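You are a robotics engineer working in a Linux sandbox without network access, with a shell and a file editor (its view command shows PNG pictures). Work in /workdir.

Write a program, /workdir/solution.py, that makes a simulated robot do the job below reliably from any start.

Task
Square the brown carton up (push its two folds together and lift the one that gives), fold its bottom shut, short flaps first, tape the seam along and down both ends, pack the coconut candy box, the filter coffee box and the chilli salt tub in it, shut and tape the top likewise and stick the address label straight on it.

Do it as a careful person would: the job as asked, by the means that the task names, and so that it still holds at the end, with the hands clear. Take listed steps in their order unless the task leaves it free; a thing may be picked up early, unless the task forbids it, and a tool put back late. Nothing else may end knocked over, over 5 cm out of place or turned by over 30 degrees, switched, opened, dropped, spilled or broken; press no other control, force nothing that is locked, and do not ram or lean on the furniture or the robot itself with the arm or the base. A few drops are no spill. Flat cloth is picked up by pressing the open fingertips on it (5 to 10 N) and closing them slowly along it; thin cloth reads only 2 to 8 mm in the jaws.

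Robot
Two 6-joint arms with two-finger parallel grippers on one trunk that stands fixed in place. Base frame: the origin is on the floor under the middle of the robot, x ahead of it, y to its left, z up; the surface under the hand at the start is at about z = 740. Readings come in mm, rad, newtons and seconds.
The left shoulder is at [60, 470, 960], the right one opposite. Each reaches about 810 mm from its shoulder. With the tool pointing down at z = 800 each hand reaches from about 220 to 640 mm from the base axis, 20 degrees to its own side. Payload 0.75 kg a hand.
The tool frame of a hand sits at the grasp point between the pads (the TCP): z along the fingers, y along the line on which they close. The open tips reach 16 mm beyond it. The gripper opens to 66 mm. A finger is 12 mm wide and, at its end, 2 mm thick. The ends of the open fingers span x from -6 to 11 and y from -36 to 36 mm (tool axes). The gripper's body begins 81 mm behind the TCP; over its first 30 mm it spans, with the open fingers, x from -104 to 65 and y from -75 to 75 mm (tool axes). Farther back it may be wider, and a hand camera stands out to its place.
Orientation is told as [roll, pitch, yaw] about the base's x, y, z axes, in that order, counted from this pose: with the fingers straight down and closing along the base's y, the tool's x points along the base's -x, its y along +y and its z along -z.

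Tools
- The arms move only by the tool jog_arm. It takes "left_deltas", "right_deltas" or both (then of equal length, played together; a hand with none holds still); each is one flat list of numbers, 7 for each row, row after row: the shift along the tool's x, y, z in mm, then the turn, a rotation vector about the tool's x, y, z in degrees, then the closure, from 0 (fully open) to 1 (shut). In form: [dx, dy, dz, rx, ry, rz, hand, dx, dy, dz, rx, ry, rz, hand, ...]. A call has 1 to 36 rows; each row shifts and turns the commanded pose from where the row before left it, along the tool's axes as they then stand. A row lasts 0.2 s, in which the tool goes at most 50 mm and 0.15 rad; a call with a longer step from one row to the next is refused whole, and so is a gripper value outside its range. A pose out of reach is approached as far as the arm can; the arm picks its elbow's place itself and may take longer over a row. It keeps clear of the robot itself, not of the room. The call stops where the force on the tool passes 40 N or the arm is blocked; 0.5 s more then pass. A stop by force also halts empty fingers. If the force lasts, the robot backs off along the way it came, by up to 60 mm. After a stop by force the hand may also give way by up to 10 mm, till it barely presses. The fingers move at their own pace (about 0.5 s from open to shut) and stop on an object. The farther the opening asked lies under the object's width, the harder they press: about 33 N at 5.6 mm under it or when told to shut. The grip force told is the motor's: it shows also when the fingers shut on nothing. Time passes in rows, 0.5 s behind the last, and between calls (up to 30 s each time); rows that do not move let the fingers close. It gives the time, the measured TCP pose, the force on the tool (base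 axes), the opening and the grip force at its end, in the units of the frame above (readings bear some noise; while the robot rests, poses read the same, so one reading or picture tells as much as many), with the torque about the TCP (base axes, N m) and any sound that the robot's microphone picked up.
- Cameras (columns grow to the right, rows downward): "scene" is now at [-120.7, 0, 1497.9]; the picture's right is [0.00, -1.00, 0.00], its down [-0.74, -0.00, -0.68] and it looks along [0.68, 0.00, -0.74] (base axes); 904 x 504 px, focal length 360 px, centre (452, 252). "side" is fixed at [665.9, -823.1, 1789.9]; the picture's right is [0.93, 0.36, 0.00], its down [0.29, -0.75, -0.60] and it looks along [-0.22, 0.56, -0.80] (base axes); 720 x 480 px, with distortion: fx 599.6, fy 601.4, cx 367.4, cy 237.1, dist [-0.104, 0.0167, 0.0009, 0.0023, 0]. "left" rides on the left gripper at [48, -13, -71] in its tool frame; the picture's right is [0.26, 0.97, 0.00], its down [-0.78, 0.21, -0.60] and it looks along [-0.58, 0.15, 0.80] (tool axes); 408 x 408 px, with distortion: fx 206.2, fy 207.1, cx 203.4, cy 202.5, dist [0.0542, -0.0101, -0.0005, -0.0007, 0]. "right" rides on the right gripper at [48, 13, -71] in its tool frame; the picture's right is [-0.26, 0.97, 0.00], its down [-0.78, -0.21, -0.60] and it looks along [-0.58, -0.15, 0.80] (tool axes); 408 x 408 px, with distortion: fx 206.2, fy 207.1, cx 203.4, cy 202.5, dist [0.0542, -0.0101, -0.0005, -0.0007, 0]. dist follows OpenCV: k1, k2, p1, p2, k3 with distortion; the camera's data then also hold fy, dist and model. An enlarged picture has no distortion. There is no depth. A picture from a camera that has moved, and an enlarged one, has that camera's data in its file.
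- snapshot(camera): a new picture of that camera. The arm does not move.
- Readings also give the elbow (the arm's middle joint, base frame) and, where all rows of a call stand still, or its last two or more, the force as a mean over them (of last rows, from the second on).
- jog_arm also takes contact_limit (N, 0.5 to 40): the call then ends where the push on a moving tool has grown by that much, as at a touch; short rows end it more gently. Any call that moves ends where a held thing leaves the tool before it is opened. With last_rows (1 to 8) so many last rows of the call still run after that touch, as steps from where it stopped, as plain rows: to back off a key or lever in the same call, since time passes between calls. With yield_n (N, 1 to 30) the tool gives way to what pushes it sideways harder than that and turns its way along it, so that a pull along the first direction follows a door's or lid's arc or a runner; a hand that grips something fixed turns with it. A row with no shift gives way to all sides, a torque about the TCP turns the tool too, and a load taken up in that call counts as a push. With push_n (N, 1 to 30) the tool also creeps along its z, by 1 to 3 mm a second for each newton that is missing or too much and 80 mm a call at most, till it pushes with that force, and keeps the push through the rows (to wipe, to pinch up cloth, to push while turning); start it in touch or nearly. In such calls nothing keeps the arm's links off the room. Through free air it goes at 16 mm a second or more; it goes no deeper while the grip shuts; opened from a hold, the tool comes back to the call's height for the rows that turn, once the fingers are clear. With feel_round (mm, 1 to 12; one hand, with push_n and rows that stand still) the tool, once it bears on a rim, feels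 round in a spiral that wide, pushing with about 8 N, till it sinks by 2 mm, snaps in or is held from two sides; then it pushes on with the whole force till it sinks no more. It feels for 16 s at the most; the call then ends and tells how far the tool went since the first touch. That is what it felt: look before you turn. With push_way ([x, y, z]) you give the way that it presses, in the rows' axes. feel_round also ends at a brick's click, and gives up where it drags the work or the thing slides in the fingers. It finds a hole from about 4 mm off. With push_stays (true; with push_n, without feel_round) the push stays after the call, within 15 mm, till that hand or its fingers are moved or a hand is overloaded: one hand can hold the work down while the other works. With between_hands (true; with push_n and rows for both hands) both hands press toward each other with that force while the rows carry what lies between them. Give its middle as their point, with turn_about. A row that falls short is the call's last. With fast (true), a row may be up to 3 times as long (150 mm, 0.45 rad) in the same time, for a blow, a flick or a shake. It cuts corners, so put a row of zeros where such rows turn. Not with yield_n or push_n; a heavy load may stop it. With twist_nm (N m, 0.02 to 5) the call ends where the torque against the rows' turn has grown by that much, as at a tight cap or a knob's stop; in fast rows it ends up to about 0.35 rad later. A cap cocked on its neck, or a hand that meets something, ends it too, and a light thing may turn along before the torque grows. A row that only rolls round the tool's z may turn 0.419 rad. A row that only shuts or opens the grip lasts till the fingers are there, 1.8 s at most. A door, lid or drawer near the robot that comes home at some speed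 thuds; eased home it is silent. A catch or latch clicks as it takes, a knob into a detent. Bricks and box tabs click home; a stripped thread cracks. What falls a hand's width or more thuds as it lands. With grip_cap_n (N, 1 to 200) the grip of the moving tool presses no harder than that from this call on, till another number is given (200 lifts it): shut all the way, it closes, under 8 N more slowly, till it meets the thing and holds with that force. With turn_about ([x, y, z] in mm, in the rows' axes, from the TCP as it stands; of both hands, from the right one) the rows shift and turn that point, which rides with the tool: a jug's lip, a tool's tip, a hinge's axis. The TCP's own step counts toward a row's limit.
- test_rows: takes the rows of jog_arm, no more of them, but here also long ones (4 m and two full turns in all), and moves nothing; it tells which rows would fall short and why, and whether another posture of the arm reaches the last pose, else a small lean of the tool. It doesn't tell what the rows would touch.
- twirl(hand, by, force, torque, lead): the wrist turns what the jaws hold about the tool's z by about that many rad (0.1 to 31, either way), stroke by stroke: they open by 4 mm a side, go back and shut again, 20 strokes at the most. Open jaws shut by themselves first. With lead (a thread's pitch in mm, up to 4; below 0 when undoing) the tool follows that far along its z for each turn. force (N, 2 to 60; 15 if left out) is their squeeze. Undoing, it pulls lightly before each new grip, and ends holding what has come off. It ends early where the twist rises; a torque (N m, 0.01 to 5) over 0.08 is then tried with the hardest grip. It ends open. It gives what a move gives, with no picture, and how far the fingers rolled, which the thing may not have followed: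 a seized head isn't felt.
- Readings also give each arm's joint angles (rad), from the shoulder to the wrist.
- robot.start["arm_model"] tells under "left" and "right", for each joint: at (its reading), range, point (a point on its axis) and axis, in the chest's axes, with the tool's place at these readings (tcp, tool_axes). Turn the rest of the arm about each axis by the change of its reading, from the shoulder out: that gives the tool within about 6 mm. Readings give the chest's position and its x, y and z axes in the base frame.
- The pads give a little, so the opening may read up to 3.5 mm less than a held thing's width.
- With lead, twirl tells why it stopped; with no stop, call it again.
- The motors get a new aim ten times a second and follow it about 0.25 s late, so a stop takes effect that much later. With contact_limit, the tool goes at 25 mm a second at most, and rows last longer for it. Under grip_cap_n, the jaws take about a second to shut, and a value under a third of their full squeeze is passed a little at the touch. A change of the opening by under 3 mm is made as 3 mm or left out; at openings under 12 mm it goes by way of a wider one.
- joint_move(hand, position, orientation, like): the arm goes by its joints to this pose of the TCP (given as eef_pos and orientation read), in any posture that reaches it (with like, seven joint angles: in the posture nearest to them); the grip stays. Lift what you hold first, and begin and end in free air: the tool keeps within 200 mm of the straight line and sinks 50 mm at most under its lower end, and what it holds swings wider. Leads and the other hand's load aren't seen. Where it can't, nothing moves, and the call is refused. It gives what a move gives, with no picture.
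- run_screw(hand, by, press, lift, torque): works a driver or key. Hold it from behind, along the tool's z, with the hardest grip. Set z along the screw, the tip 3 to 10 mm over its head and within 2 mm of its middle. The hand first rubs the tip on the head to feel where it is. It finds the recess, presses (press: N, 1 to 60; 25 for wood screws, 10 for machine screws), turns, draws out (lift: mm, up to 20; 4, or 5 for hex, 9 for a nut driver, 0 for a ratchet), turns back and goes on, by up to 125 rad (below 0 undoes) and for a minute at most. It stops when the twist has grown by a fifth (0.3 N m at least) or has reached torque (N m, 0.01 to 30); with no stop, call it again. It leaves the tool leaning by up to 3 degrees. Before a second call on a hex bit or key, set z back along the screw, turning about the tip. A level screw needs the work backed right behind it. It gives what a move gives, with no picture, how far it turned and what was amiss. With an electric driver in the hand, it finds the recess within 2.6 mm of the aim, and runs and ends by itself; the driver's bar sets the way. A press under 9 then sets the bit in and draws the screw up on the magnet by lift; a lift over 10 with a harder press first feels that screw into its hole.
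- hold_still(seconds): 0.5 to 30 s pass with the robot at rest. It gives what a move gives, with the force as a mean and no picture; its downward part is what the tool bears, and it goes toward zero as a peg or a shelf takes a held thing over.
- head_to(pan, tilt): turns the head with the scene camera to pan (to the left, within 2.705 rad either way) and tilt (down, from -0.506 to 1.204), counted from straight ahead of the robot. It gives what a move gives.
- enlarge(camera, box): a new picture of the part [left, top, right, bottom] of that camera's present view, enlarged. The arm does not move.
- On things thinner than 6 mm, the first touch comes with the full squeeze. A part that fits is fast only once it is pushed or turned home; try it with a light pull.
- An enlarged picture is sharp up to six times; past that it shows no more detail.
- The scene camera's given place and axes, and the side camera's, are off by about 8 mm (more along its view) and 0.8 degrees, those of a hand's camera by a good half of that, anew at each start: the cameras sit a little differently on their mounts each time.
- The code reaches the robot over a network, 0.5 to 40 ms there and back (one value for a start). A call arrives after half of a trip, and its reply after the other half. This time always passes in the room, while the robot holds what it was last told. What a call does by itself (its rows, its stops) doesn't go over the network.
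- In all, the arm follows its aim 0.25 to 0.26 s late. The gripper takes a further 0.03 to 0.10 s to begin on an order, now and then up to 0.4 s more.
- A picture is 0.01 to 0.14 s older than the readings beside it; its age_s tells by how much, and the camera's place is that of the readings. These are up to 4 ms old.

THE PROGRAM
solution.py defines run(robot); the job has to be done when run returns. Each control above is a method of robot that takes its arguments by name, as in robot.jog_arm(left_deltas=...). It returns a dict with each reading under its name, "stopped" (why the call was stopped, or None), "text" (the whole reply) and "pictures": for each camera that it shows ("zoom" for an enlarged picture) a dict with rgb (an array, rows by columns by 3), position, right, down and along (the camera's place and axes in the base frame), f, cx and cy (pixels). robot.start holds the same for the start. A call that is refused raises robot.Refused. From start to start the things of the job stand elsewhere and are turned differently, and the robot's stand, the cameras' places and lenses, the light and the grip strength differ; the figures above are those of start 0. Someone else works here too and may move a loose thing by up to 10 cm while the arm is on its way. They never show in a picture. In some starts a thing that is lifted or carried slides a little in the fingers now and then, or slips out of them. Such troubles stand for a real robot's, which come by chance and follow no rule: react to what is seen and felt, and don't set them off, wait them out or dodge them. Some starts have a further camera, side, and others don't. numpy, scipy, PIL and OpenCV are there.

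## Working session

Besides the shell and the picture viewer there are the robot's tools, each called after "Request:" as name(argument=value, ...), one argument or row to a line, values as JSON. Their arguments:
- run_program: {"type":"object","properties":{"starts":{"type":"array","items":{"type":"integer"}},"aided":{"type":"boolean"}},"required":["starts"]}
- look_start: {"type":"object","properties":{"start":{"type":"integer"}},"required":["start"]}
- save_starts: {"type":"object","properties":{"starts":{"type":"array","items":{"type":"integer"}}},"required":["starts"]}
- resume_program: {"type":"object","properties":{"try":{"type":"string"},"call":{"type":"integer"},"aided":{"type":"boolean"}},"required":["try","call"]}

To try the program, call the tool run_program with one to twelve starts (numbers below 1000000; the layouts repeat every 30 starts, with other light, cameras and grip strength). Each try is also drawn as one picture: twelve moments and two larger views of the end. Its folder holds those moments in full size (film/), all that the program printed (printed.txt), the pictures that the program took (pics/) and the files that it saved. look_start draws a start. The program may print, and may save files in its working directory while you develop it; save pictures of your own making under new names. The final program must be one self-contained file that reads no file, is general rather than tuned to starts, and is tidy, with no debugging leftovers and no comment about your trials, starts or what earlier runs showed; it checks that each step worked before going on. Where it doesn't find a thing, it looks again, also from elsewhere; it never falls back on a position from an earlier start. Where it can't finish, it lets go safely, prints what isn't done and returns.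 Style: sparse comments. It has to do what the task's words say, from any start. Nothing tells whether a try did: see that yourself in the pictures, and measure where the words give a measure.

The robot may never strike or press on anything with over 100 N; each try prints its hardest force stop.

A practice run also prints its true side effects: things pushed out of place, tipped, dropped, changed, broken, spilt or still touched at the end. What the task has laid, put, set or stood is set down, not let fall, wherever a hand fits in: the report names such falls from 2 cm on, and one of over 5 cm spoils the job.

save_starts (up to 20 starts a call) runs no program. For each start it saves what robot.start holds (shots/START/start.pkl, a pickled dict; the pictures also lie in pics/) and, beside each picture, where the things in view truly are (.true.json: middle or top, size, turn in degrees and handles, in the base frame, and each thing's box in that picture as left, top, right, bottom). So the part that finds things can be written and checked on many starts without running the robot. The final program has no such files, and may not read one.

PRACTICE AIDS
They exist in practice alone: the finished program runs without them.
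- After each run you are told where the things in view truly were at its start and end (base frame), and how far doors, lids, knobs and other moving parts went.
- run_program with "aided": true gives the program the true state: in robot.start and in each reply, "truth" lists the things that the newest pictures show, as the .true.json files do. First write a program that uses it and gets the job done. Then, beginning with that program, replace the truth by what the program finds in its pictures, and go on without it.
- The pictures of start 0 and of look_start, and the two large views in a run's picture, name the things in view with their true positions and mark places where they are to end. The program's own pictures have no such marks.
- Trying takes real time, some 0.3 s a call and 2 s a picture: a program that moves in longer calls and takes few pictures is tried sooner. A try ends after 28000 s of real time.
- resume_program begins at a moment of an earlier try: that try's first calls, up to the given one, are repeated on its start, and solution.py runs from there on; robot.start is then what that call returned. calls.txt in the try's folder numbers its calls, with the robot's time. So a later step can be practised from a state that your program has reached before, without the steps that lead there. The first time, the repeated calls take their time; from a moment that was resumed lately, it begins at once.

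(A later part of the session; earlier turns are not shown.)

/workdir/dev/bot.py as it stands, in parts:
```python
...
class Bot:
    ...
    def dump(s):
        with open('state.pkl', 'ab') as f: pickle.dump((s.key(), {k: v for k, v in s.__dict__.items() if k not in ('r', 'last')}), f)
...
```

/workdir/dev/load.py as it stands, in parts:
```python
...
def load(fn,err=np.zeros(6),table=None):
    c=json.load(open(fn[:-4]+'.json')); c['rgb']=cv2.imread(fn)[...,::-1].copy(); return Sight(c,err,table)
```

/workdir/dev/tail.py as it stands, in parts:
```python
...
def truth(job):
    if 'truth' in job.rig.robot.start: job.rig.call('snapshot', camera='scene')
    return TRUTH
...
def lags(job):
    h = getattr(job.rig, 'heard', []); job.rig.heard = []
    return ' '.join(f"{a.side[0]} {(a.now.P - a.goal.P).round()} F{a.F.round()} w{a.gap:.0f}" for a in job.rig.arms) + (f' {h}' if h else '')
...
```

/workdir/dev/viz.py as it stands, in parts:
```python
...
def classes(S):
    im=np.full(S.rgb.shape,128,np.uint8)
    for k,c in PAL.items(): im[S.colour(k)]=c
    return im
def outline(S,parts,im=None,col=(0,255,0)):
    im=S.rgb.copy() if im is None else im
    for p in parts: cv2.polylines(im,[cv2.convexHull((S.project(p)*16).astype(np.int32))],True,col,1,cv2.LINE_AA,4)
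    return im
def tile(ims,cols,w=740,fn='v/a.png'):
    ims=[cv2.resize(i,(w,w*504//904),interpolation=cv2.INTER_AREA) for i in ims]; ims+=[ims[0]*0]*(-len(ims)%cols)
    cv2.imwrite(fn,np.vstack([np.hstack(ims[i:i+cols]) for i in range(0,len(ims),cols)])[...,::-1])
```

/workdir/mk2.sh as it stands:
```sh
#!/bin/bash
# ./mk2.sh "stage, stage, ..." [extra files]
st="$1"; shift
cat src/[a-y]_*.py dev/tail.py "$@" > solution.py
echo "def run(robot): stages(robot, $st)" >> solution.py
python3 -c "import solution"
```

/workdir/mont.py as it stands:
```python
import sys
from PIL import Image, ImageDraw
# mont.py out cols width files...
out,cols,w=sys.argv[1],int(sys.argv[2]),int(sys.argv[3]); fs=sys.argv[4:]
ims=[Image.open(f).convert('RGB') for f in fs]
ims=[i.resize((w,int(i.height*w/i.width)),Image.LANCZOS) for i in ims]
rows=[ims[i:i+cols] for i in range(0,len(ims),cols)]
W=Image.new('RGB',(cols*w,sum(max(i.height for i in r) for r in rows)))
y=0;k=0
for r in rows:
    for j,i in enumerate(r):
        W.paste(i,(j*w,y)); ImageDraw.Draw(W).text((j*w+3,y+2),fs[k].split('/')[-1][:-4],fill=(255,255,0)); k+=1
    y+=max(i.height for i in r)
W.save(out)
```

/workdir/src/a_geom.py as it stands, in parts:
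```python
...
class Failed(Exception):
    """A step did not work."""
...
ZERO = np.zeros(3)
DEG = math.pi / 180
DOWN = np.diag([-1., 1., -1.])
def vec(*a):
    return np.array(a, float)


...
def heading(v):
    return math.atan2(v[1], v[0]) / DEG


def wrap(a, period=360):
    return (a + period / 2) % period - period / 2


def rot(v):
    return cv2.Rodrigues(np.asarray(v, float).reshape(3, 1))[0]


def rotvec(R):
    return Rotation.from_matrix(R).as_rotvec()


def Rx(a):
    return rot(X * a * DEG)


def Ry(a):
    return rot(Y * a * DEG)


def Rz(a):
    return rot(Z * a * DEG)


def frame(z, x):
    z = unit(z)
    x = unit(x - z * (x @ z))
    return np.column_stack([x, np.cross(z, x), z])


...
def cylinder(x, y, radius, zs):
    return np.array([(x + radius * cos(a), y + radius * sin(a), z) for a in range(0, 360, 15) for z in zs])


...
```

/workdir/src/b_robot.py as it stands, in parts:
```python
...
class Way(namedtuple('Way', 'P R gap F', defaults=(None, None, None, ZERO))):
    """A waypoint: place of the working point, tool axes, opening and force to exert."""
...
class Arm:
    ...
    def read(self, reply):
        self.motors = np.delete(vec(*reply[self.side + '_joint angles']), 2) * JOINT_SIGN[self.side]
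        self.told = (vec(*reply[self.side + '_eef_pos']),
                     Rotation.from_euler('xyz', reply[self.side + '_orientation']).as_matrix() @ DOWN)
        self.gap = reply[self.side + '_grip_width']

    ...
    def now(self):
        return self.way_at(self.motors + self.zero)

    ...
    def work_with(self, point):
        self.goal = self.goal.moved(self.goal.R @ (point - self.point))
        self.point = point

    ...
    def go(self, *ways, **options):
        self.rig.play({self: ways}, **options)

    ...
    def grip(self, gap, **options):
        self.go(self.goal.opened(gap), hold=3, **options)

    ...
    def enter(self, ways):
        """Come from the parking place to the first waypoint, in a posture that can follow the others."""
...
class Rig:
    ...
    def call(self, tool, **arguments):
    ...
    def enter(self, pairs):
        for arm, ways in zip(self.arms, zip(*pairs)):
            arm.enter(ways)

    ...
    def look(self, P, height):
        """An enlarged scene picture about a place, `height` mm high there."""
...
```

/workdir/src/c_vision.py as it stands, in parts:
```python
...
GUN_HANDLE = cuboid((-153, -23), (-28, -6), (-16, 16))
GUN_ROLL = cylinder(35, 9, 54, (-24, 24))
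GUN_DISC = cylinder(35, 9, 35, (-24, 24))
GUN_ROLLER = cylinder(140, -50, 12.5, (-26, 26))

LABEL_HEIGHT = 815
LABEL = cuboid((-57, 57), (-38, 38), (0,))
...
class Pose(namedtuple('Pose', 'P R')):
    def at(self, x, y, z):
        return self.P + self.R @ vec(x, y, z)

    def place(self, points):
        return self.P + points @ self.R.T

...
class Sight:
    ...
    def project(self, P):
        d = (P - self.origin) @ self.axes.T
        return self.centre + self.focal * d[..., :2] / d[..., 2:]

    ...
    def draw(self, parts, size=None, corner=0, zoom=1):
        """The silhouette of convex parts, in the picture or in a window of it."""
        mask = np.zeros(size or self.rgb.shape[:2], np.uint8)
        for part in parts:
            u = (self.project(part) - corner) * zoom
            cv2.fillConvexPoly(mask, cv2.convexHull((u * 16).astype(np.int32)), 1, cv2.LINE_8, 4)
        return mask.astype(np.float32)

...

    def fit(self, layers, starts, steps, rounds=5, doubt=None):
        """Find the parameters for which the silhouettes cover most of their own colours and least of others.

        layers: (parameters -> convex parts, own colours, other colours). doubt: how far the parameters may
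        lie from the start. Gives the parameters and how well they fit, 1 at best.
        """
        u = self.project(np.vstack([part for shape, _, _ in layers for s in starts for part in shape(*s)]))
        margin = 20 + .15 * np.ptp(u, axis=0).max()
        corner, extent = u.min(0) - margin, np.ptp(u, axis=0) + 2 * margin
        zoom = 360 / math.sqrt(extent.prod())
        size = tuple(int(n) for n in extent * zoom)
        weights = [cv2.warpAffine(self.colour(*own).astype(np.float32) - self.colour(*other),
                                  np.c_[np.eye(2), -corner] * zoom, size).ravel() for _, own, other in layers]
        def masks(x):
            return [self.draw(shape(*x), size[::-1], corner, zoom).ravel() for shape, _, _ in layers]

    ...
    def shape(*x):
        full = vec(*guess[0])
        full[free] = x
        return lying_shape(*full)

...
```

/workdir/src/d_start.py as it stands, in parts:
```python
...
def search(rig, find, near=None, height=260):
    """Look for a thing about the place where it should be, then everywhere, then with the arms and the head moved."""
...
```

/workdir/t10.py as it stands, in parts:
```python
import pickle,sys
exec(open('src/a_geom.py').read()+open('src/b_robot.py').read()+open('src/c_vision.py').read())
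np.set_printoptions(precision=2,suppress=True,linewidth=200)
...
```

Request:
resume_program(
  try="runs/054_start16",
  call=168,
  aided=true,
)

```text
start 16: the program ran to its end; ended at 243 s after 29 calls; force stops 0; side effects: parcel back bottom is still touched; parcel front bottom is still touched; picture: runs/056_start16/film.png
truly, at the start (base frame, mm): brown carton middle [450.0, -120.0, 742.0], turned -90.0 degrees; coconut candy box middle [414.0, 209.0, 757.0], turned 0.0 degrees; brown carton inside top [405.0, -120.0, 823.0], turned -90.0 degrees; filter coffee box middle [431.0, 281.0, 760.0], turned 179.0 degrees; chilli salt tub middle [314.0, 302.0, 763.0], turned 32.0 degrees; address label middle [555.0, 160.0, 815.0], turned -90.0 degrees; brown carton left bottom flap middle [363.0, -90.0, 748.0], turned to 0.0 degrees (shut 90.0, open 0.0); brown carton front bottom flap middle [359.0, -120.0, 742.0], turned to 0.0 degrees (shut 90.0, open 0.0); brown carton left wall middle [450.0, -90.0, 748.0], turned to 2.0 degrees (shut 90.0, open 0.0); brown carton back bottom flap middle [359.0, -280.0, 751.0], turned to 0.0 degrees (shut 90.0, open 0.0); brown carton left top flap middle [537.0, -90.0, 748.0], turned to 0.0 degrees (shut 90.0, open 0.0); brown carton back wall middle [450.0, -280.0, 751.0], turned to 178.0 degrees (shut 90.0, open 0.0); brown carton right bottom flap middle [363.0, -310.0, 745.0], turned to -0.0 degrees (shut 90.0, open 0.0); brown carton front top flap middle [541.0, -120.0, 742.0], turned to 0.0 degrees (shut 90.0, open 0.0); label feeder middle [581.0, 160.0, 777.0], turned -90.0 degrees; brown carton right wall middle [450.0, -310.0, 745.0], turned to 2.0 degrees (shut 90.0, open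 0.0)
truly, at the end (base frame, mm): brown carton middle [285.0, -223.0, 871.0], turned -92.0 degrees; coconut candy box middle [414.0, 209.0, 757.0], turned 0.0 degrees; brown carton inside top [367.0, -226.0, 916.0], turned -92.0 degrees; filter coffee box middle [431.0, 281.0, 760.0], turned 179.0 degrees; chilli salt tub middle [314.0, 302.0, 763.0], turned 32.0 degrees; address label middle [555.0, 160.0, 815.0], turned -90.0 degrees; brown carton left bottom flap middle [370.0, -154.0, 918.0], turned to 90.0 degrees (shut 90.0, open 0.0); brown carton left wall middle [371.0, -113.0, 871.0], turned to 90.5 degrees (shut 90.0, open 0.0); brown carton back bottom flap middle [408.0, -225.0, 922.0], turned to 90.3 degrees (shut 90.0, open 0.0); brown carton front bottom flap middle [325.0, -224.0, 922.0], turned to 90.3 degrees (shut 90.0, open 0.0); brown carton right bottom flap middle [364.0, -296.0, 917.0], turned to 92.3 degrees (shut 90.0, open 0.0); brown carton back wall middle [448.0, -227.0, 871.0], turned to 89.5 degrees (shut 90.0, open 0.0); brown carton right wall middle [363.0, -337.0, 871.0], turned to 90.5 degrees (shut 90.0, open 0.0); brown carton left top flap middle [371.0, -113.0, 784.0], turned to 0.0 degrees (shut 90.0, open 0.0); brown carton back top flap middle [447.0, -227.0, 780.0], turned to 2.2 degrees (shut 90.0, open 0.0); brown carton front top flap middle [284.0, -223.0, 780.0], turned to -1.1 degrees (shut 90.0, open 0.0)
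truly, parts that move: brown carton left bottom flap turns from 90 (shut) to 0 (open) degrees: 0 at the start, 0 to 105.8 on the way, 90 at the end; brown carton front bottom flap turns from 90 (shut) to 0 (open) degrees: 0 at the start, 0 to 90.3 on the way, 90.3 at the end; brown carton left wall turns from 90 (shut) to 0 (open) degrees: 2 at the start, 2 to 90.5 on the way, 90.5 at the end; brown carton back bottom flap turns from 90 (shut) to 0 (open) degrees: 0 at the start, 0 to 90.5 on the way, 90.3 at the end; brown carton left top flap turns from 90 (shut) to 0 (open) degrees: 0 at the start, 0 to 0 on the way, 0 at the end; brown carton back wall turns from 90 (shut) to 0 (open) degrees: 178 at the start, 89.5 to 178 on the way, 89.5 at the end; brown carton right bottom flap turns from 90 (shut) to 0 (open) degrees: -0 at the start, -0 to 92.9 on the way, 92.3 at the end; brown carton front top flap turns from 90 (shut) to 0 (open) degrees: 0 at the start, -1.8 to 0.8 on the way, -1.1 at the end
pin l [0 0 -3] F[0 0 14] w40 r [0 1 -3] F[-11 -4 -4] w0 | true [366 -225 872] -1.0 tilt 90 wall 89.5 bot [0, 106, 0, 92] top [0, 0, 1, 0]
far l [1 0 -4] F[2 -4 14] w40 r [-3 0 1] F[-2 -3 16] w0 | true [366 -225 871] -2.0 tilt 90 wall 90.4 bot [90, 106, 0, 93] top [1, 0, 0, 0]
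near 0 l [0 0 -2] F[-8 12 -2] w66 r [0 1 1] F[3 -1 19] w0 | true [368 -225 871] -2.0 tilt 90 wall 90.5 bot [90, 90, 0, 92] top [3, 0, -2, 0]
near 15 l [-2 -1 -3] F[-14 12 0] w66 r [0 0 1] F[5 -2 16] w0 | true [368 -225 871] -2.0 tilt 90 wall 90.5 bot [90, 90, 15, 92] top [3, 0, -2, 0]
near 40 l [-2 -2 0] F[-11 10 5] w66 r [-2 0 1] F[5 -2 18] w0 | true [367 -225 871] -2.0 tilt 90 wall 90.5 bot [90, 90, 42, 92] top [2, 0, -1, 0]
near 65 l [3 0 1] F[-8 6 5] w66 r [-2 0 1] F[0 -2 17] w0 | true [366 -225 871] -2.0 tilt 90 wall 90.5 bot [90, 90, 69, 92] top [2, 0, -1, 0]
near 90 l [3 0 1] F[3 -5 14] w66 r [-1 1 1] F[4 -2 19] w0 | true [367 -225 871] -2.0 tilt 90 wall 90.5 bot [90, 90, 90, 92] top [2, 0, -1, 0]
held l [4 1 2] F[2 -1 17] w66 r [-2 -1 -2] F[0 1 -5] w0 | true [367 -225 871] -2.0 tilt 90 wall 90.5 bot [90, 90, 90, 92] top [2, 0, -1, 0]
MARK shut2 197 t 243
```

```bash
cd /workdir; sed -n '/def gun_true/,/^def get_gun/p' dev/bot.py; cat dev/load.py dev/viz.py; python3 - <<'E'
import json,glob
for i in range(30):
    t=json.load(open(glob.glob(f'shots/{i}/pics/*scene*.true.json')[0]))
    t=t if isinstance(t,list) else t.get('things',t)
    g=[x for x in t if 'gun' in x['name']]
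    print(i,[(x['centre'][:2],x['yaw']) for x in g],end='; ')
print(g)
E
```

```text
def gun_true(b):
    g=b.T['red tape gun']; C=V(*g['centre']); H=V(*g['handles'][0])
    h='right'; best=None
    R1=getattr(b,'gunrel',None)
    R1=Rz(g['yaw']*D) if R1 is None else b.R[h]@R1
    def res(w):
        R=rv(w)@R1; hx=math.hypot(R[0,0],R[1,0])
        return np.r_[(R@V(-93.2,-17,0)-(H-C))/.5,(math.acos(np.clip(R[2,2],-1,1))/D-g['tilt'])/.4,hx*((math.atan2(R[1,0],R[0,0])/D-g['yaw']+180)%360-180)/.4,w/.3]
    r=least_squares(res,np.ones(3)*.01); R=rv(r.x)@R1
    b.gunrel=b.R[h].T@R
    return C,R
def gun_show(b,tag=''):
    b.snap(); C,R=gun_true(b); Rt=b.R['right']; P=C+R@V(140,-50,0)
    al=frame(X,y=Y)
    print(f'#{b.n} {tag} roller',P.round(1),'intool',(Rt.T@(P-b.p['right'])).round(1),'rel',(rlog(Rt.T@R@al)/D).round(1),'F',b.F['right'].round(1),'tq',b.tq['right'],'w',b.w['right'])
    return P,R
def tip(P,R): return (V(*P)-R[:,2]*16-R[:,0]*3,R,1)
def get_gun(b):
import json,glob,sys,pickle
exec(''.join(open(f).read() for f in sorted(glob.glob('src/[a-y]_*.py')))+open('dev/viz.py').read())
np.set_printoptions(precision=2,suppress=True,linewidth=200)
def load(fn,err=np.zeros(6),table=None):
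    c=json.load(open(fn[:-4]+'.json')); c['rgb']=cv2.imread(fn)[...,::-1].copy(); return Sight(c,err,table)
PAL={'table':(60,60,200),'green':(0,255,0),'red':(255,0,0),'orange':(255,140,0),'amber':(255,255,0),'card':(160,120,70),'floor':(120,0,90),'white':(255,255,255),'black':(0,0,0)}
def classes(S):
    im=np.full(S.rgb.shape,128,np.uint8)
    for k,c in PAL.items(): im[S.colour(k)]=c
    return im
def outline(S,parts,im=None,col=(0,255,0)):
    im=S.rgb.copy() if im is None else im
    for p in parts: cv2.polylines(im,[cv2.convexHull((S.project(p)*16).astype(np.int32))],True,col,1,cv2.LINE_AA,4)
    return im
def tile(ims,cols,w=740,fn='v/a.png'):
    ims=[cv2.resize(i,(w,w*504//904),interpolation=cv2.INTER_AREA) for i in ims]; ims+=[ims[0]*0]*(-len(ims)%cols)
    cv2.imwrite(fn,np.vstack([np.hstack(ims[i:i+cols]) for i in range(0,len(ims),cols)])[...,::-1])
0 []; 1 []; 2 []; 3 []; 4 []; 5 []; 6 []; 7 []; 8 []; 9 []; 10 []; 11 []; 12 []; 13 []; 14 []; 15 []; 16 []; 17 [([533.0, -502.0], 28.0)]; 18 []; 19 []; 20 []; 21 []; 22 []; 23 []; 24 []; 25 []; 26 []; 27 []; 28 []; 29 []; []
```

```bash
cd /workdir; cat > dev/layouts.py <<'E'
import json,glob
def layout(i):
    T={}
    for fn in glob.glob(f'/workdir/shots/{i}/pics/*.true.json'):
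        t=json.load(open(fn)); t=t if isinstance(t,list) else t.get('things',t)
        for x in t: T[x['name']]=x
    return T
if __name__=='__main__':
    for i in range(30):
        T=layout(i)
        print(i,*[f"{n.split()[1][:4]} {T[n]['centre'][0]:.0f},{T[n]['centre'][1]:.0f},{T[n]['yaw']:.0f}" if n in T else '-' for n in ('red tape gun','coconut candy box','filter coffee box','chilli salt tub','address label')],sep=' | ')
E
python3 dev/layouts.py
```

```text
0 | - | cand 323,93,1 | coff 441,300,-16 | salt 332,209,-111 | labe 472,144,-115
1 | - | cand 414,44,-22 | coff 310,145,0 | salt 352,266,110 | labe 505,160,-90
2 | - | cand 336,39,159 | coff 336,148,-160 | salt 367,297,79 | labe 566,101,-111
3 | - | cand 481,100,166 | coff 428,319,-73 | salt 354,140,-51 | labe 552,235,-103
4 | - | cand 481,194,91 | coff 352,166,-31 | salt 423,313,-132 | labe 592,202,-71
5 | - | cand 389,104,87 | coff 293,67,53 | salt 404,270,-19 | labe 520,193,-67
6 | - | cand 400,140,-155 | coff 381,258,-21 | salt 461,395,-92 | labe 582,250,-78
7 | - | cand 360,52,-9 | coff 318,148,-3 | salt 326,280,38 | labe 495,152,-95
8 | - | cand 340,183,-98 | coff 407,370,150 | salt 477,95,-31 | labe 555,210,-90
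9 | - | cand 386,131,-12 | coff 393,253,-83 | salt 314,228,-176 | labe 526,140,-73
10 | - | cand 433,153,78 | coff 309,340,-100 | salt 482,348,55 | labe 555,210,-90
11 | - | cand 392,90,-6 | coff 498,270,-174 | salt 526,96,-132 | labe 658,167,-79
12 | - | cand 320,60,0 | coff 437,260,0 | salt 282,302,103 | labe 505,160,-90
13 | - | cand 488,19,-22 | coff 253,222,152 | salt 305,68,34 | labe 471,181,-80
14 | - | cand 340,151,-47 | coff 300,336,100 | salt 428,280,5 | labe 505,210,-90
15 | - | cand 371,88,-156 | coff 424,221,-11 | salt 514,58,10 | labe 622,110,-91
16 | - | cand 414,209,0 | coff 431,281,179 | salt 314,302,32 | labe 555,160,-90
17 | tape 533,-502,28 | cand 555,61,-11 | coff 400,81,79 | salt 388,233,100 | labe 572,192,-102
18 | - | cand 326,271,-58 | coff 436,320,79 | salt 445,226,-90 | labe 555,260,-90
19 | - | cand 553,45,-179 | coff 340,293,-140 | salt 398,83,-168 | labe 559,162,-78
20 | - | cand 364,169,8 | coff 436,292,129 | salt 524,111,138 | labe 643,207,-98
21 | - | cand 370,60,0 | coff 360,145,0 | salt 314,313,159 | labe 555,160,-90
22 | - | cand 384,58,0 | coff 560,37,5 | salt 381,291,-164 | labe 555,160,-90
23 | - | cand 398,339,107 | coff 340,221,6 | salt 476,118,-91 | labe 555,210,-90
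24 | - | cand 429,98,16 | coff 434,245,-141 | salt 316,316,62 | labe 587,222,-111
25 | - | cand 314,84,15 | coff 457,305,-170 | salt 313,211,-9 | labe 456,190,-101
26 | - | cand 573,41,162 | coff 383,49,-111 | salt 466,280,131 | labe 555,160,-90
27 | - | cand 317,57,-12 | coff 333,348,-7 | salt 297,253,-5 | labe 457,79,-91
28 | - | cand 431,154,10 | coff 427,369,-156 | salt 576,68,114 | labe 542,268,-91
29 | - | cand 374,114,177 | coff 495,301,-157 | salt 333,241,-171 | labe 539,176,-87
```

```bash
cd /workdir; cat >> dev/tail.py <<'E'
IN_LINE_ = frame(-X, Z)
def truth_gun(job):
    T = truth(job)
    if 'red tape gun' not in T: return None
    g = T['red tape gun']; C = vec(*g['centre']); H = vec(*g['handles'][0]); R1 = job.right.now.R @ IN_LINE_ if C[2] > 800 else Rz(g['yaw'])
    def res(w):
        R = rot(w) @ R1; hx = math.hypot(R[0, 0], R[1, 0])
        return np.r_[(R @ vec(-93.2, -17, 0) - (H - C)) / .5, (math.acos(np.clip(R[2, 2], -1, 1)) / DEG - g['tilt']) / .4, hx * wrap(heading(R[:, 0]) - g['yaw']) / .4, w / .3]
    return Pose(C, rot(least_squares(res, np.ones(3) * .01).x) @ R1)
def gun_rel(job):
    G = truth_gun(job)
    if G is None: return ''
    w = job.right.now; p = w.P - w.R @ job.right.point
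    return f'| true roller in tool {(w.R.T @ (G.at(140, -50, 0) - p)).round(1)} turn {(rotvec(w.R.T @ G.R @ IN_LINE_.T) / DEG).round(1)}'
E
cat > dev/x1.py <<'E'
GRIP = vec(-85, -17, 0)
def take(job):
    rig, right = job.rig, job.right
    gun = search(rig, find_gun, job.gun_home.P)
    right.work_with(ZERO)
    def way(shift, lean, gap=0):
        return Way(gun.at(*GRIP + shift), gun.R @ Ry(-lean) @ DOWN, gap)
    lift = [way(vec(10, 0, 80), 15), way(vec(10, 0, 160), 8), way(vec(10, 0, 230), 0), way(vec(0, 0, 290), 0)]
    right.enter([way(Z * 110, 15, 55), way(ZERO, 15)] + lift)
    gun = search(rig, find_gun, gun.P)
    print(gun.P, gun.yaw, truth_gun(job).P)
    right.go(way(Z * 40, 15, 55), way(ZERO, 15, 55), step=18)
    right.grip(0, grip_cap_n=200)
    print(lags(job), gun_rel(job))
    right.load = vec(0, -10, 60), Z * 3
    right.go(*lift, step=18)
    right.load = vec(0, -10, 125), Z * 4.5
    print(lags(job), gun_rel(job))
    n = 0
    def show(w):
        nonlocal n
        right.go(w, turn=.08, hold=2); print(n, lags(job), gun_rel(job))
        rig.look(w.P + w.R[:, 2] * 120, 340); rig.call('enlarge', camera='right', box=[0, 0, 408, 408]); n += 1
        with open('gun.pkl', 'ab') as f: pickle.dump((rig.n, tuple(right.now[:2]), tuple(truth_gun(job)), rig.camera_error, rig.table_colour, right.told), f)
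    P = vec(job.work[0], -500, 1050)
    show(Way(P, DOWN))
    for lean in (10, 20, 25):
        right.go(Way(P, Ry(-lean) @ DOWN), turn=.08, hold=2); print(lean, gun_rel(job))
    show(Way(P, DOWN))
    show(Way(P + Y * 20, Rx(40) @ DOWN))
    show(Way(P + Y * 20 + Z * 70, Rx(60) @ DOWN))
E
./mk2.sh "bearings, make_room, crack, square, stand, shut1, shut2, take" dev/x1.py
```

```text
(no output)
```

Request:
resume_program(
  try="runs/056_start16",
  call=197,
  aided=true,
)

```text
start 16: the program ran to its end; ended at 271 s after 39 calls; force stops 0; side effects: parcel back bottom is still touched; parcel front bottom is still touched; parcel gun is still touched; picture: runs/057_start16/film.png
truly, at the start (base frame, mm): brown carton middle [450.0, -120.0, 742.0], turned -90.0 degrees; coconut candy box middle [414.0, 209.0, 757.0], turned 0.0 degrees; brown carton inside top [405.0, -120.0, 823.0], turned -90.0 degrees; filter coffee box middle [431.0, 281.0, 760.0], turned 179.0 degrees; chilli salt tub middle [314.0, 302.0, 763.0], turned 32.0 degrees; address label middle [555.0, 160.0, 815.0], turned -90.0 degrees; brown carton left bottom flap middle [363.0, -90.0, 748.0], turned to 0.0 degrees (shut 90.0, open 0.0); brown carton front bottom flap middle [359.0, -120.0, 742.0], turned to 0.0 degrees (shut 90.0, open 0.0); brown carton left wall middle [450.0, -90.0, 748.0], turned to 2.0 degrees (shut 90.0, open 0.0); brown carton back bottom flap middle [359.0, -280.0, 751.0], turned to 0.0 degrees (shut 90.0, open 0.0); brown carton left top flap middle [537.0, -90.0, 748.0], turned to 0.0 degrees (shut 90.0, open 0.0); brown carton back wall middle [450.0, -280.0, 751.0], turned to 178.0 degrees (shut 90.0, open 0.0); brown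 carton right bottom flap middle [363.0, -310.0, 745.0], turned to -0.0 degrees (shut 90.0, open 0.0); brown carton front top flap middle [541.0, -120.0, 742.0], turned to 0.0 degrees (shut 90.0, open 0.0); label feeder middle [581.0, 160.0, 777.0], turned -90.0 degrees; brown carton right wall middle [450.0, -310.0, 745.0], turned to 2.0 degrees (shut 90.0, open 0.0)
truly, at the end (base frame, mm): brown carton middle [285.0, -200.0, 887.0], turned -92.0 degrees; coconut candy box middle [414.0, 209.0, 757.0], turned 0.0 degrees; brown carton inside top [367.0, -196.0, 931.0], turned -92.0 degrees; filter coffee box middle [431.0, 281.0, 760.0], turned 179.0 degrees; chilli salt tub middle [314.0, 302.0, 763.0], turned 32.0 degrees; address label middle [555.0, 160.0, 815.0], turned -90.0 degrees; brown carton left bottom flap middle [370.0, -125.0, 922.0], turned to 90.0 degrees (shut 90.0, open 0.0); brown carton back bottom flap middle [408.0, -195.0, 937.0], turned to 90.3 degrees (shut 90.0, open 0.0); brown carton front bottom flap middle [326.0, -194.0, 937.0], turned to 90.3 degrees (shut 90.0, open 0.0); brown carton left wall middle [371.0, -92.0, 869.0], turned to 90.5 degrees (shut 90.0, open 0.0); brown carton back wall middle [449.0, -204.0, 887.0], turned to 89.5 degrees (shut 90.0, open 0.0); red tape gun middle [381.0, -400.0, 1074.0], turned 83.0 degrees; brown carton right bottom flap middle [364.0, -265.0, 943.0], turned to 92.2 degrees (shut 90.0, open 0.0); brown carton left top flap middle [371.0, -106.0, 783.0], turned to 0.0 degrees (shut 90.0, open 0.0); brown carton back top flap middle [447.0, -219.0, 797.0], turned to 2.1 degrees (shut 90.0, open 0.0); brown carton right wall middle [363.0, -313.0, 905.0], turned to 90.5 degrees (shut 90.0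, open 0.0)
truly, parts that move: brown carton left bottom flap turns from 90 (shut) to 0 (open) degrees: 0 at the start, 0 to 105.8 on the way, 90 at the end; brown carton front bottom flap turns from 90 (shut) to 0 (open) degrees: 0 at the start, 0 to 90.3 on the way, 90.3 at the end; brown carton left wall turns from 90 (shut) to 0 (open) degrees: 2 at the start, 2 to 90.5 on the way, 90.5 at the end; brown carton back bottom flap turns from 90 (shut) to 0 (open) degrees: 0 at the start, 0 to 90.5 on the way, 90.3 at the end; brown carton left top flap turns from 90 (shut) to 0 (open) degrees: 0 at the start, 0 to 0 on the way, 0 at the end; brown carton back wall turns from 90 (shut) to 0 (open) degrees: 178 at the start, 89.5 to 178 on the way, 89.5 at the end; brown carton right bottom flap turns from 90 (shut) to 0 (open) degrees: -0 at the start, -0 to 92.9 on the way, 92.2 at the end; brown carton front top flap turns from 90 (shut) to 0 (open) degrees: 0 at the start, -1.8 to 0.8 on the way, -1 at the end
[470 -536.9 769] 9.0 [469 -536 769]
l [4 1 2] F[0 0 19] w66 r [-2 -2 -1] F[-2 1 3] w22 | true roller in tool [-219.5 -26.8 57.7] turn [-1 -75.1 -0.6]
l [3 1 3] F[1 -1 19] w66 r [-1 0 -4] F[0 0 -9] w22 | true roller in tool [-101.1 -33 207.7] turn [0.8 -24.8 1.5]
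0 l [3 1 3] F[0 0 18] w66 r [0 0 -2] F[10 -2 0] w22 | true roller in tool [-101.3 -31.7 207.7] turn [0.4 -25.2 1.6]
10 | true roller in tool [-97 -33.6 210.7] turn [1.4 -23.2 -0.5]
20 | true roller in tool [-37.3 -28.7 230.6] turn [-0.1 -7.2 -0.5]
25 | true roller in tool [-35.4 -29.7 231.3] turn [0 -7 2.1]
1 l [3 1 3] F[-1 0 20] w66 r [0 -1 1] F[-8 1 -9] w22 | true roller in tool [-36.5 -31.6 230.7] turn [0.9 -7.2 -1.7]
2 l [3 1 3] F[0 1 19] w66 r [0 -5 1] F[2 -2 2] w22 | true roller in tool [-30 -34.7 234.8] turn [1.5 -6 1.1]
3 l [8 3 8] F[-1 4 22] w66 r [-1 -11 -2] F[-7 -1 -7] w23 | true roller in tool [-25.9 -57.4 233.4] turn [7 -4.8 0.3]
MARK take 236 t 271
```

```bash
cd /workdir; ls runs/057_start16/pics | grep png | tail -22; python3 mont.py v/a.png 2 740 $(ls runs/057_start16/pics/*zoom*.png | tail -8 | head -6)
```

```text
239_scene.png
242_scene.png
244_scene.png
246_scene.png
247_zoom.png
248_zoom.png
249_scene.png
251_scene.png
253_scene.png
255_scene.png
257_scene.png
258_zoom.png
259_zoom.png
260_scene.png
262_scene.png
263_zoom.png
264_zoom.png
265_scene.png
267_scene.png
268_zoom.png
269_zoom.png
270_scene.png
```

View /workdir/v/a.png

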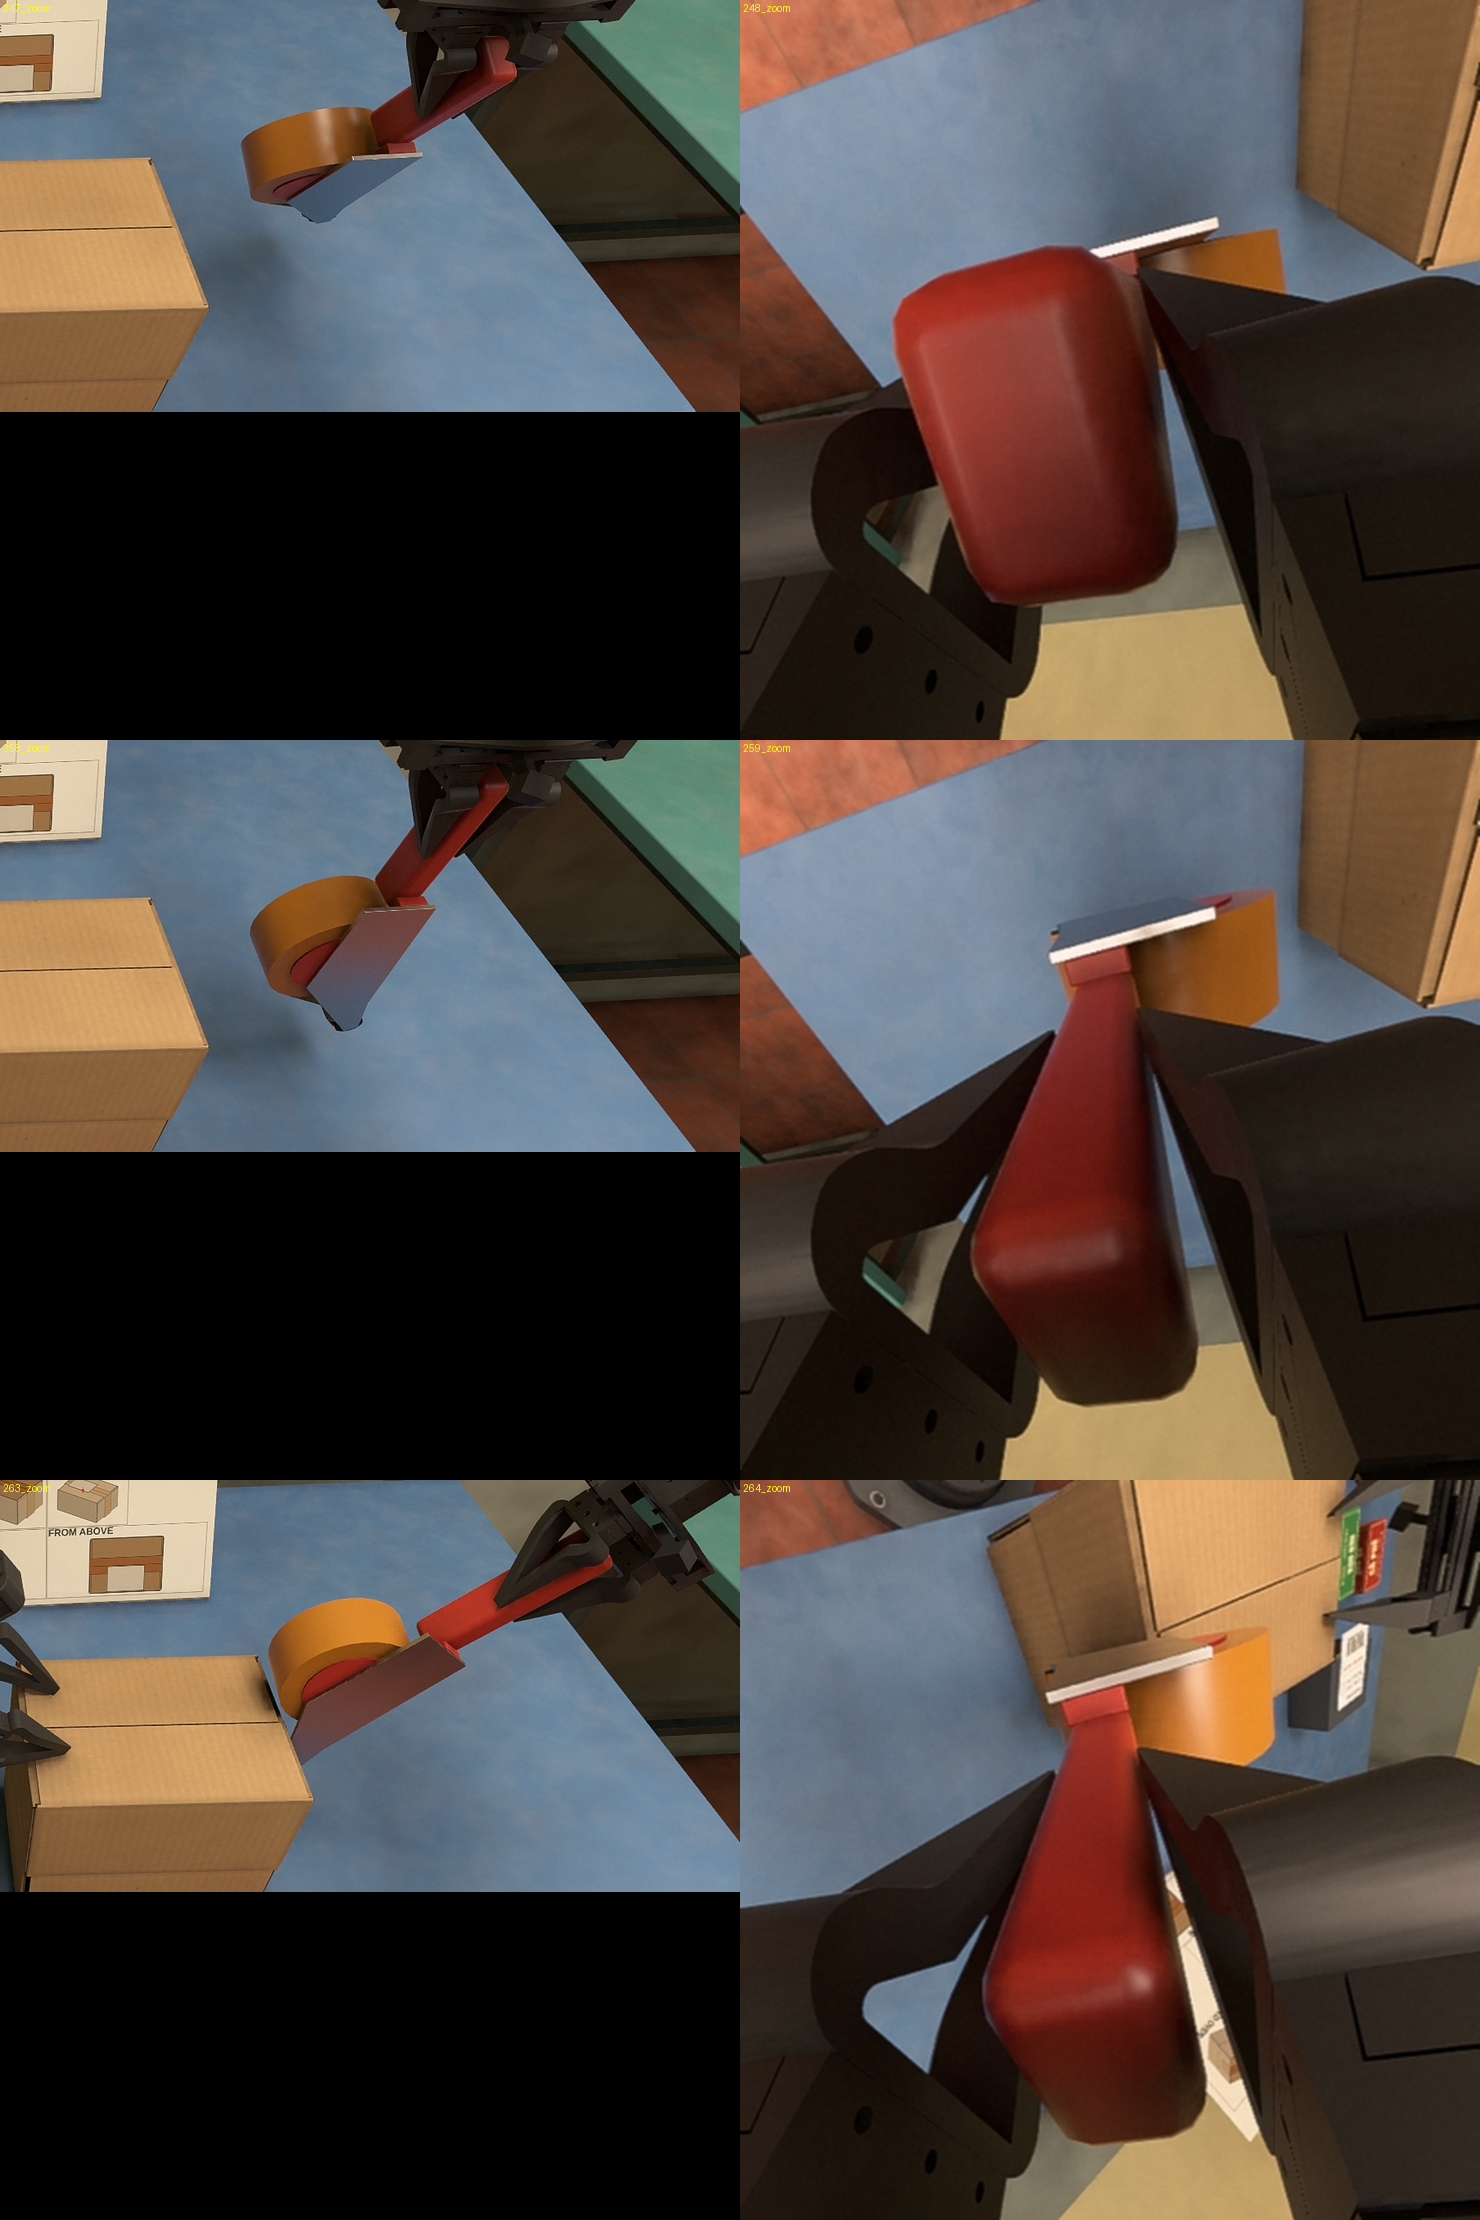

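```bash
cd /workdir; cat > t12.py <<'E'
exec(open('dev/load.py').read())
recs=[]
with open('runs/057_start16/gun.pkl','rb') as f:
    while True:
        try: recs.append(pickle.load(f))
        except EOFError: break
ims=[]
for r,n in zip(recs,(247,258,263,268)):
    S=load(f'runs/057_start16/pics/{n}_zoom.png',r[3],r[4]); G=Pose(*r[2])
    # rectify onto the plane z=-29
    xs,ys=np.meshgrid(np.arange(-160,170,.5),np.arange(80,-90,-.5))
    P=G.P+np.dstack([xs,ys,np.full_like(xs,-29)])@G.R.T
    u=S.project(P).astype(np.float32); im=cv2.remap(S.rgb,u[...,0],u[...,1],cv2.INTER_LINEAR)
    for x in range(-150,170,50): cv2.line(im,((x+160)*2,0),((x+160)*2,340),(255,255,255),1); cv2.putText(im,str(x),((x+160)*2+2,12),0,.4,(255,255,0))
    for y in (-50,0,50): cv2.line(im,(0,(80-y)*2),(660,(80-y)*2),(255,255,255),1)
    ims.append(im)
cv2.imwrite('v/a.png',np.vstack([np.hstack(ims[:2]),np.hstack(ims[2:])])[...,::-1])
E
python3 t12.py
```

```text
(no output)
```

View /workdir/v/a.png

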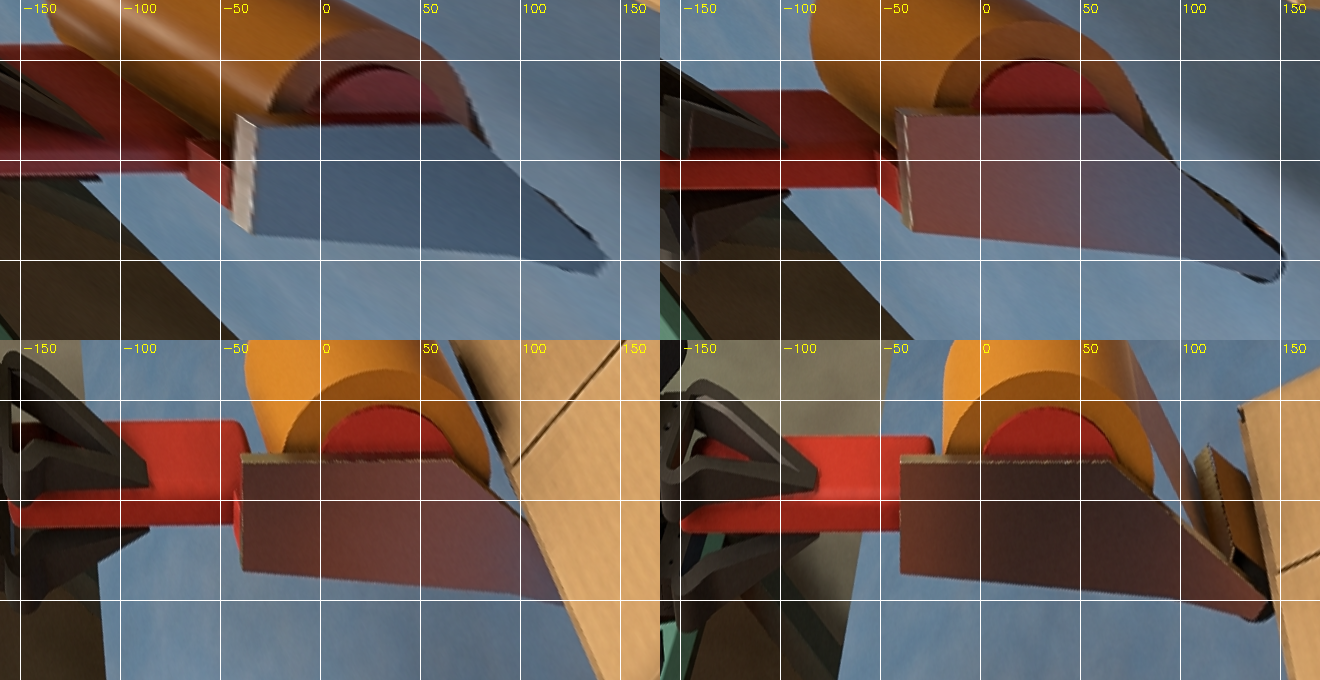

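```bash
cd /workdir; python3 - <<'E'
from dev.sub import *
f='src/c_vision.py'
sub(f,"GUN_ROLLER = cylinder(140, -50, 12.5, (-26, 26))\n","GUN_ROLLER = cylinder(140, -50, 12.5, (-26, 26))\nGUN_PLATE = np.array([(-41, 23, -29), (68, 23, -29), (152, -48, -29), (138, -62, -29), (-41, -39, -29)], float)\n")
sub(f,"def fit(self, layers, starts, steps, rounds=5, doubt=None):","def fit(self, layers, starts, steps, rounds=5, doubt=None, hiding=lambda *x: []):")
sub(f,"lie from the start. Gives","lie from the start. hiding: parameters -> parts in front. Gives")
sub(f,"            return [self.draw(shape(*x), size[::-1], corner, zoom).ravel() for shape, _, _ in layers]","            seen = 1 - self.draw(hiding(*x), size[::-1], corner, zoom).ravel()\n            return [seen * self.draw(shape(*x), size[::-1], corner, zoom).ravel() for shape, _, _ in layers]")
E
cat > src/g_tape.py <<'E'


# ---------------------------------------------------------------- the tape gun

GRIP, ROLLER = vec(-85, -17, 0), vec(140, -50, 0)
IN_LINE = frame(-X, Z)


def gun_in_hand(tilt, swing, slip, across):
    """The gun's pose in the tool's axes."""
    R = Rx(swing) @ Ry(tilt) @ IN_LINE
    return Pose(vec(across, 0, 6) + R @ (X * slip - GRIP), R)


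def find_held_gun(sight, hand, guesses):
    def placed(points):
        return lambda *x: [hand.place(gun_in_hand(*x).place(points))]

    layers = [(placed(GUN_HANDLE), ['red'], ['table', 'white']), (placed(GUN_ROLL), ['amber', 'card', 'red', 'orange'], ['table', 'white'])]
    x, quality = sight.fit(layers, guesses, (4, 2, 4, 2), doubt=vec(40, 3, 12, 3), hiding=placed(GUN_PLATE))
    print('held gun', x.round(1), round(quality, 2), gun_in_hand(*x).at(*ROLLER).round(1), end=' ')  # DEV
    if quality < .85:
        raise Failed('the tape gun is not seen in the hand')
    return x
E
cat > t12.py <<'E'
exec(open('dev/load.py').read())
import time
recs=[]
with open('runs/057_start16/gun.pkl','rb') as f:
    while True:
        try: recs.append(pickle.load(f))
        except EOFError: break
ims=[]
for r,n in zip(recs,(247,258,263,268)):
    S=load(f'runs/057_start16/pics/{n}_zoom.png',r[3],r[4]); G=Pose(*r[2]); H=Pose(*r[1]); t=time.time()
    x=find_held_gun(S,H,[(-20,0,0,0),(0,0,0,0)]); print(H.R.T@(G.at(*ROLLER)-H.P),time.time()-t)
    g=gun_in_hand(*x); ims.append(outline(S,[H.place(g.place(p)) for p in (GUN_HANDLE,GUN_ROLL,GUN_PLATE)],classes(S),(0,255,255)))
tile(ims,2,600)
E
python3 t12.py
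```

```text
held gun [-28.    2.8  -4.   -3.8] 0.92 [-107.5  -42.3  199.3] [-101.33  -31.74  207.74] 0.06404590606689453
held gun [-8.  -0.2  1.  -2.8] 0.94 [-34.2 -32.  229.9] [-36.54 -31.63 230.71] 0.054987192153930664
held gun [-8.   1.4  6.5 -3.8] 0.95 [-36.  -38.5 234.4] [-29.97 -34.7  234.8 ] 0.0677175521850586
held gun [ 0.   0.9 11.5 -2.5] 0.96 [ -2.5 -36.6 242. ] [-25.88 -57.37 233.36] 0.08099865913391113
```

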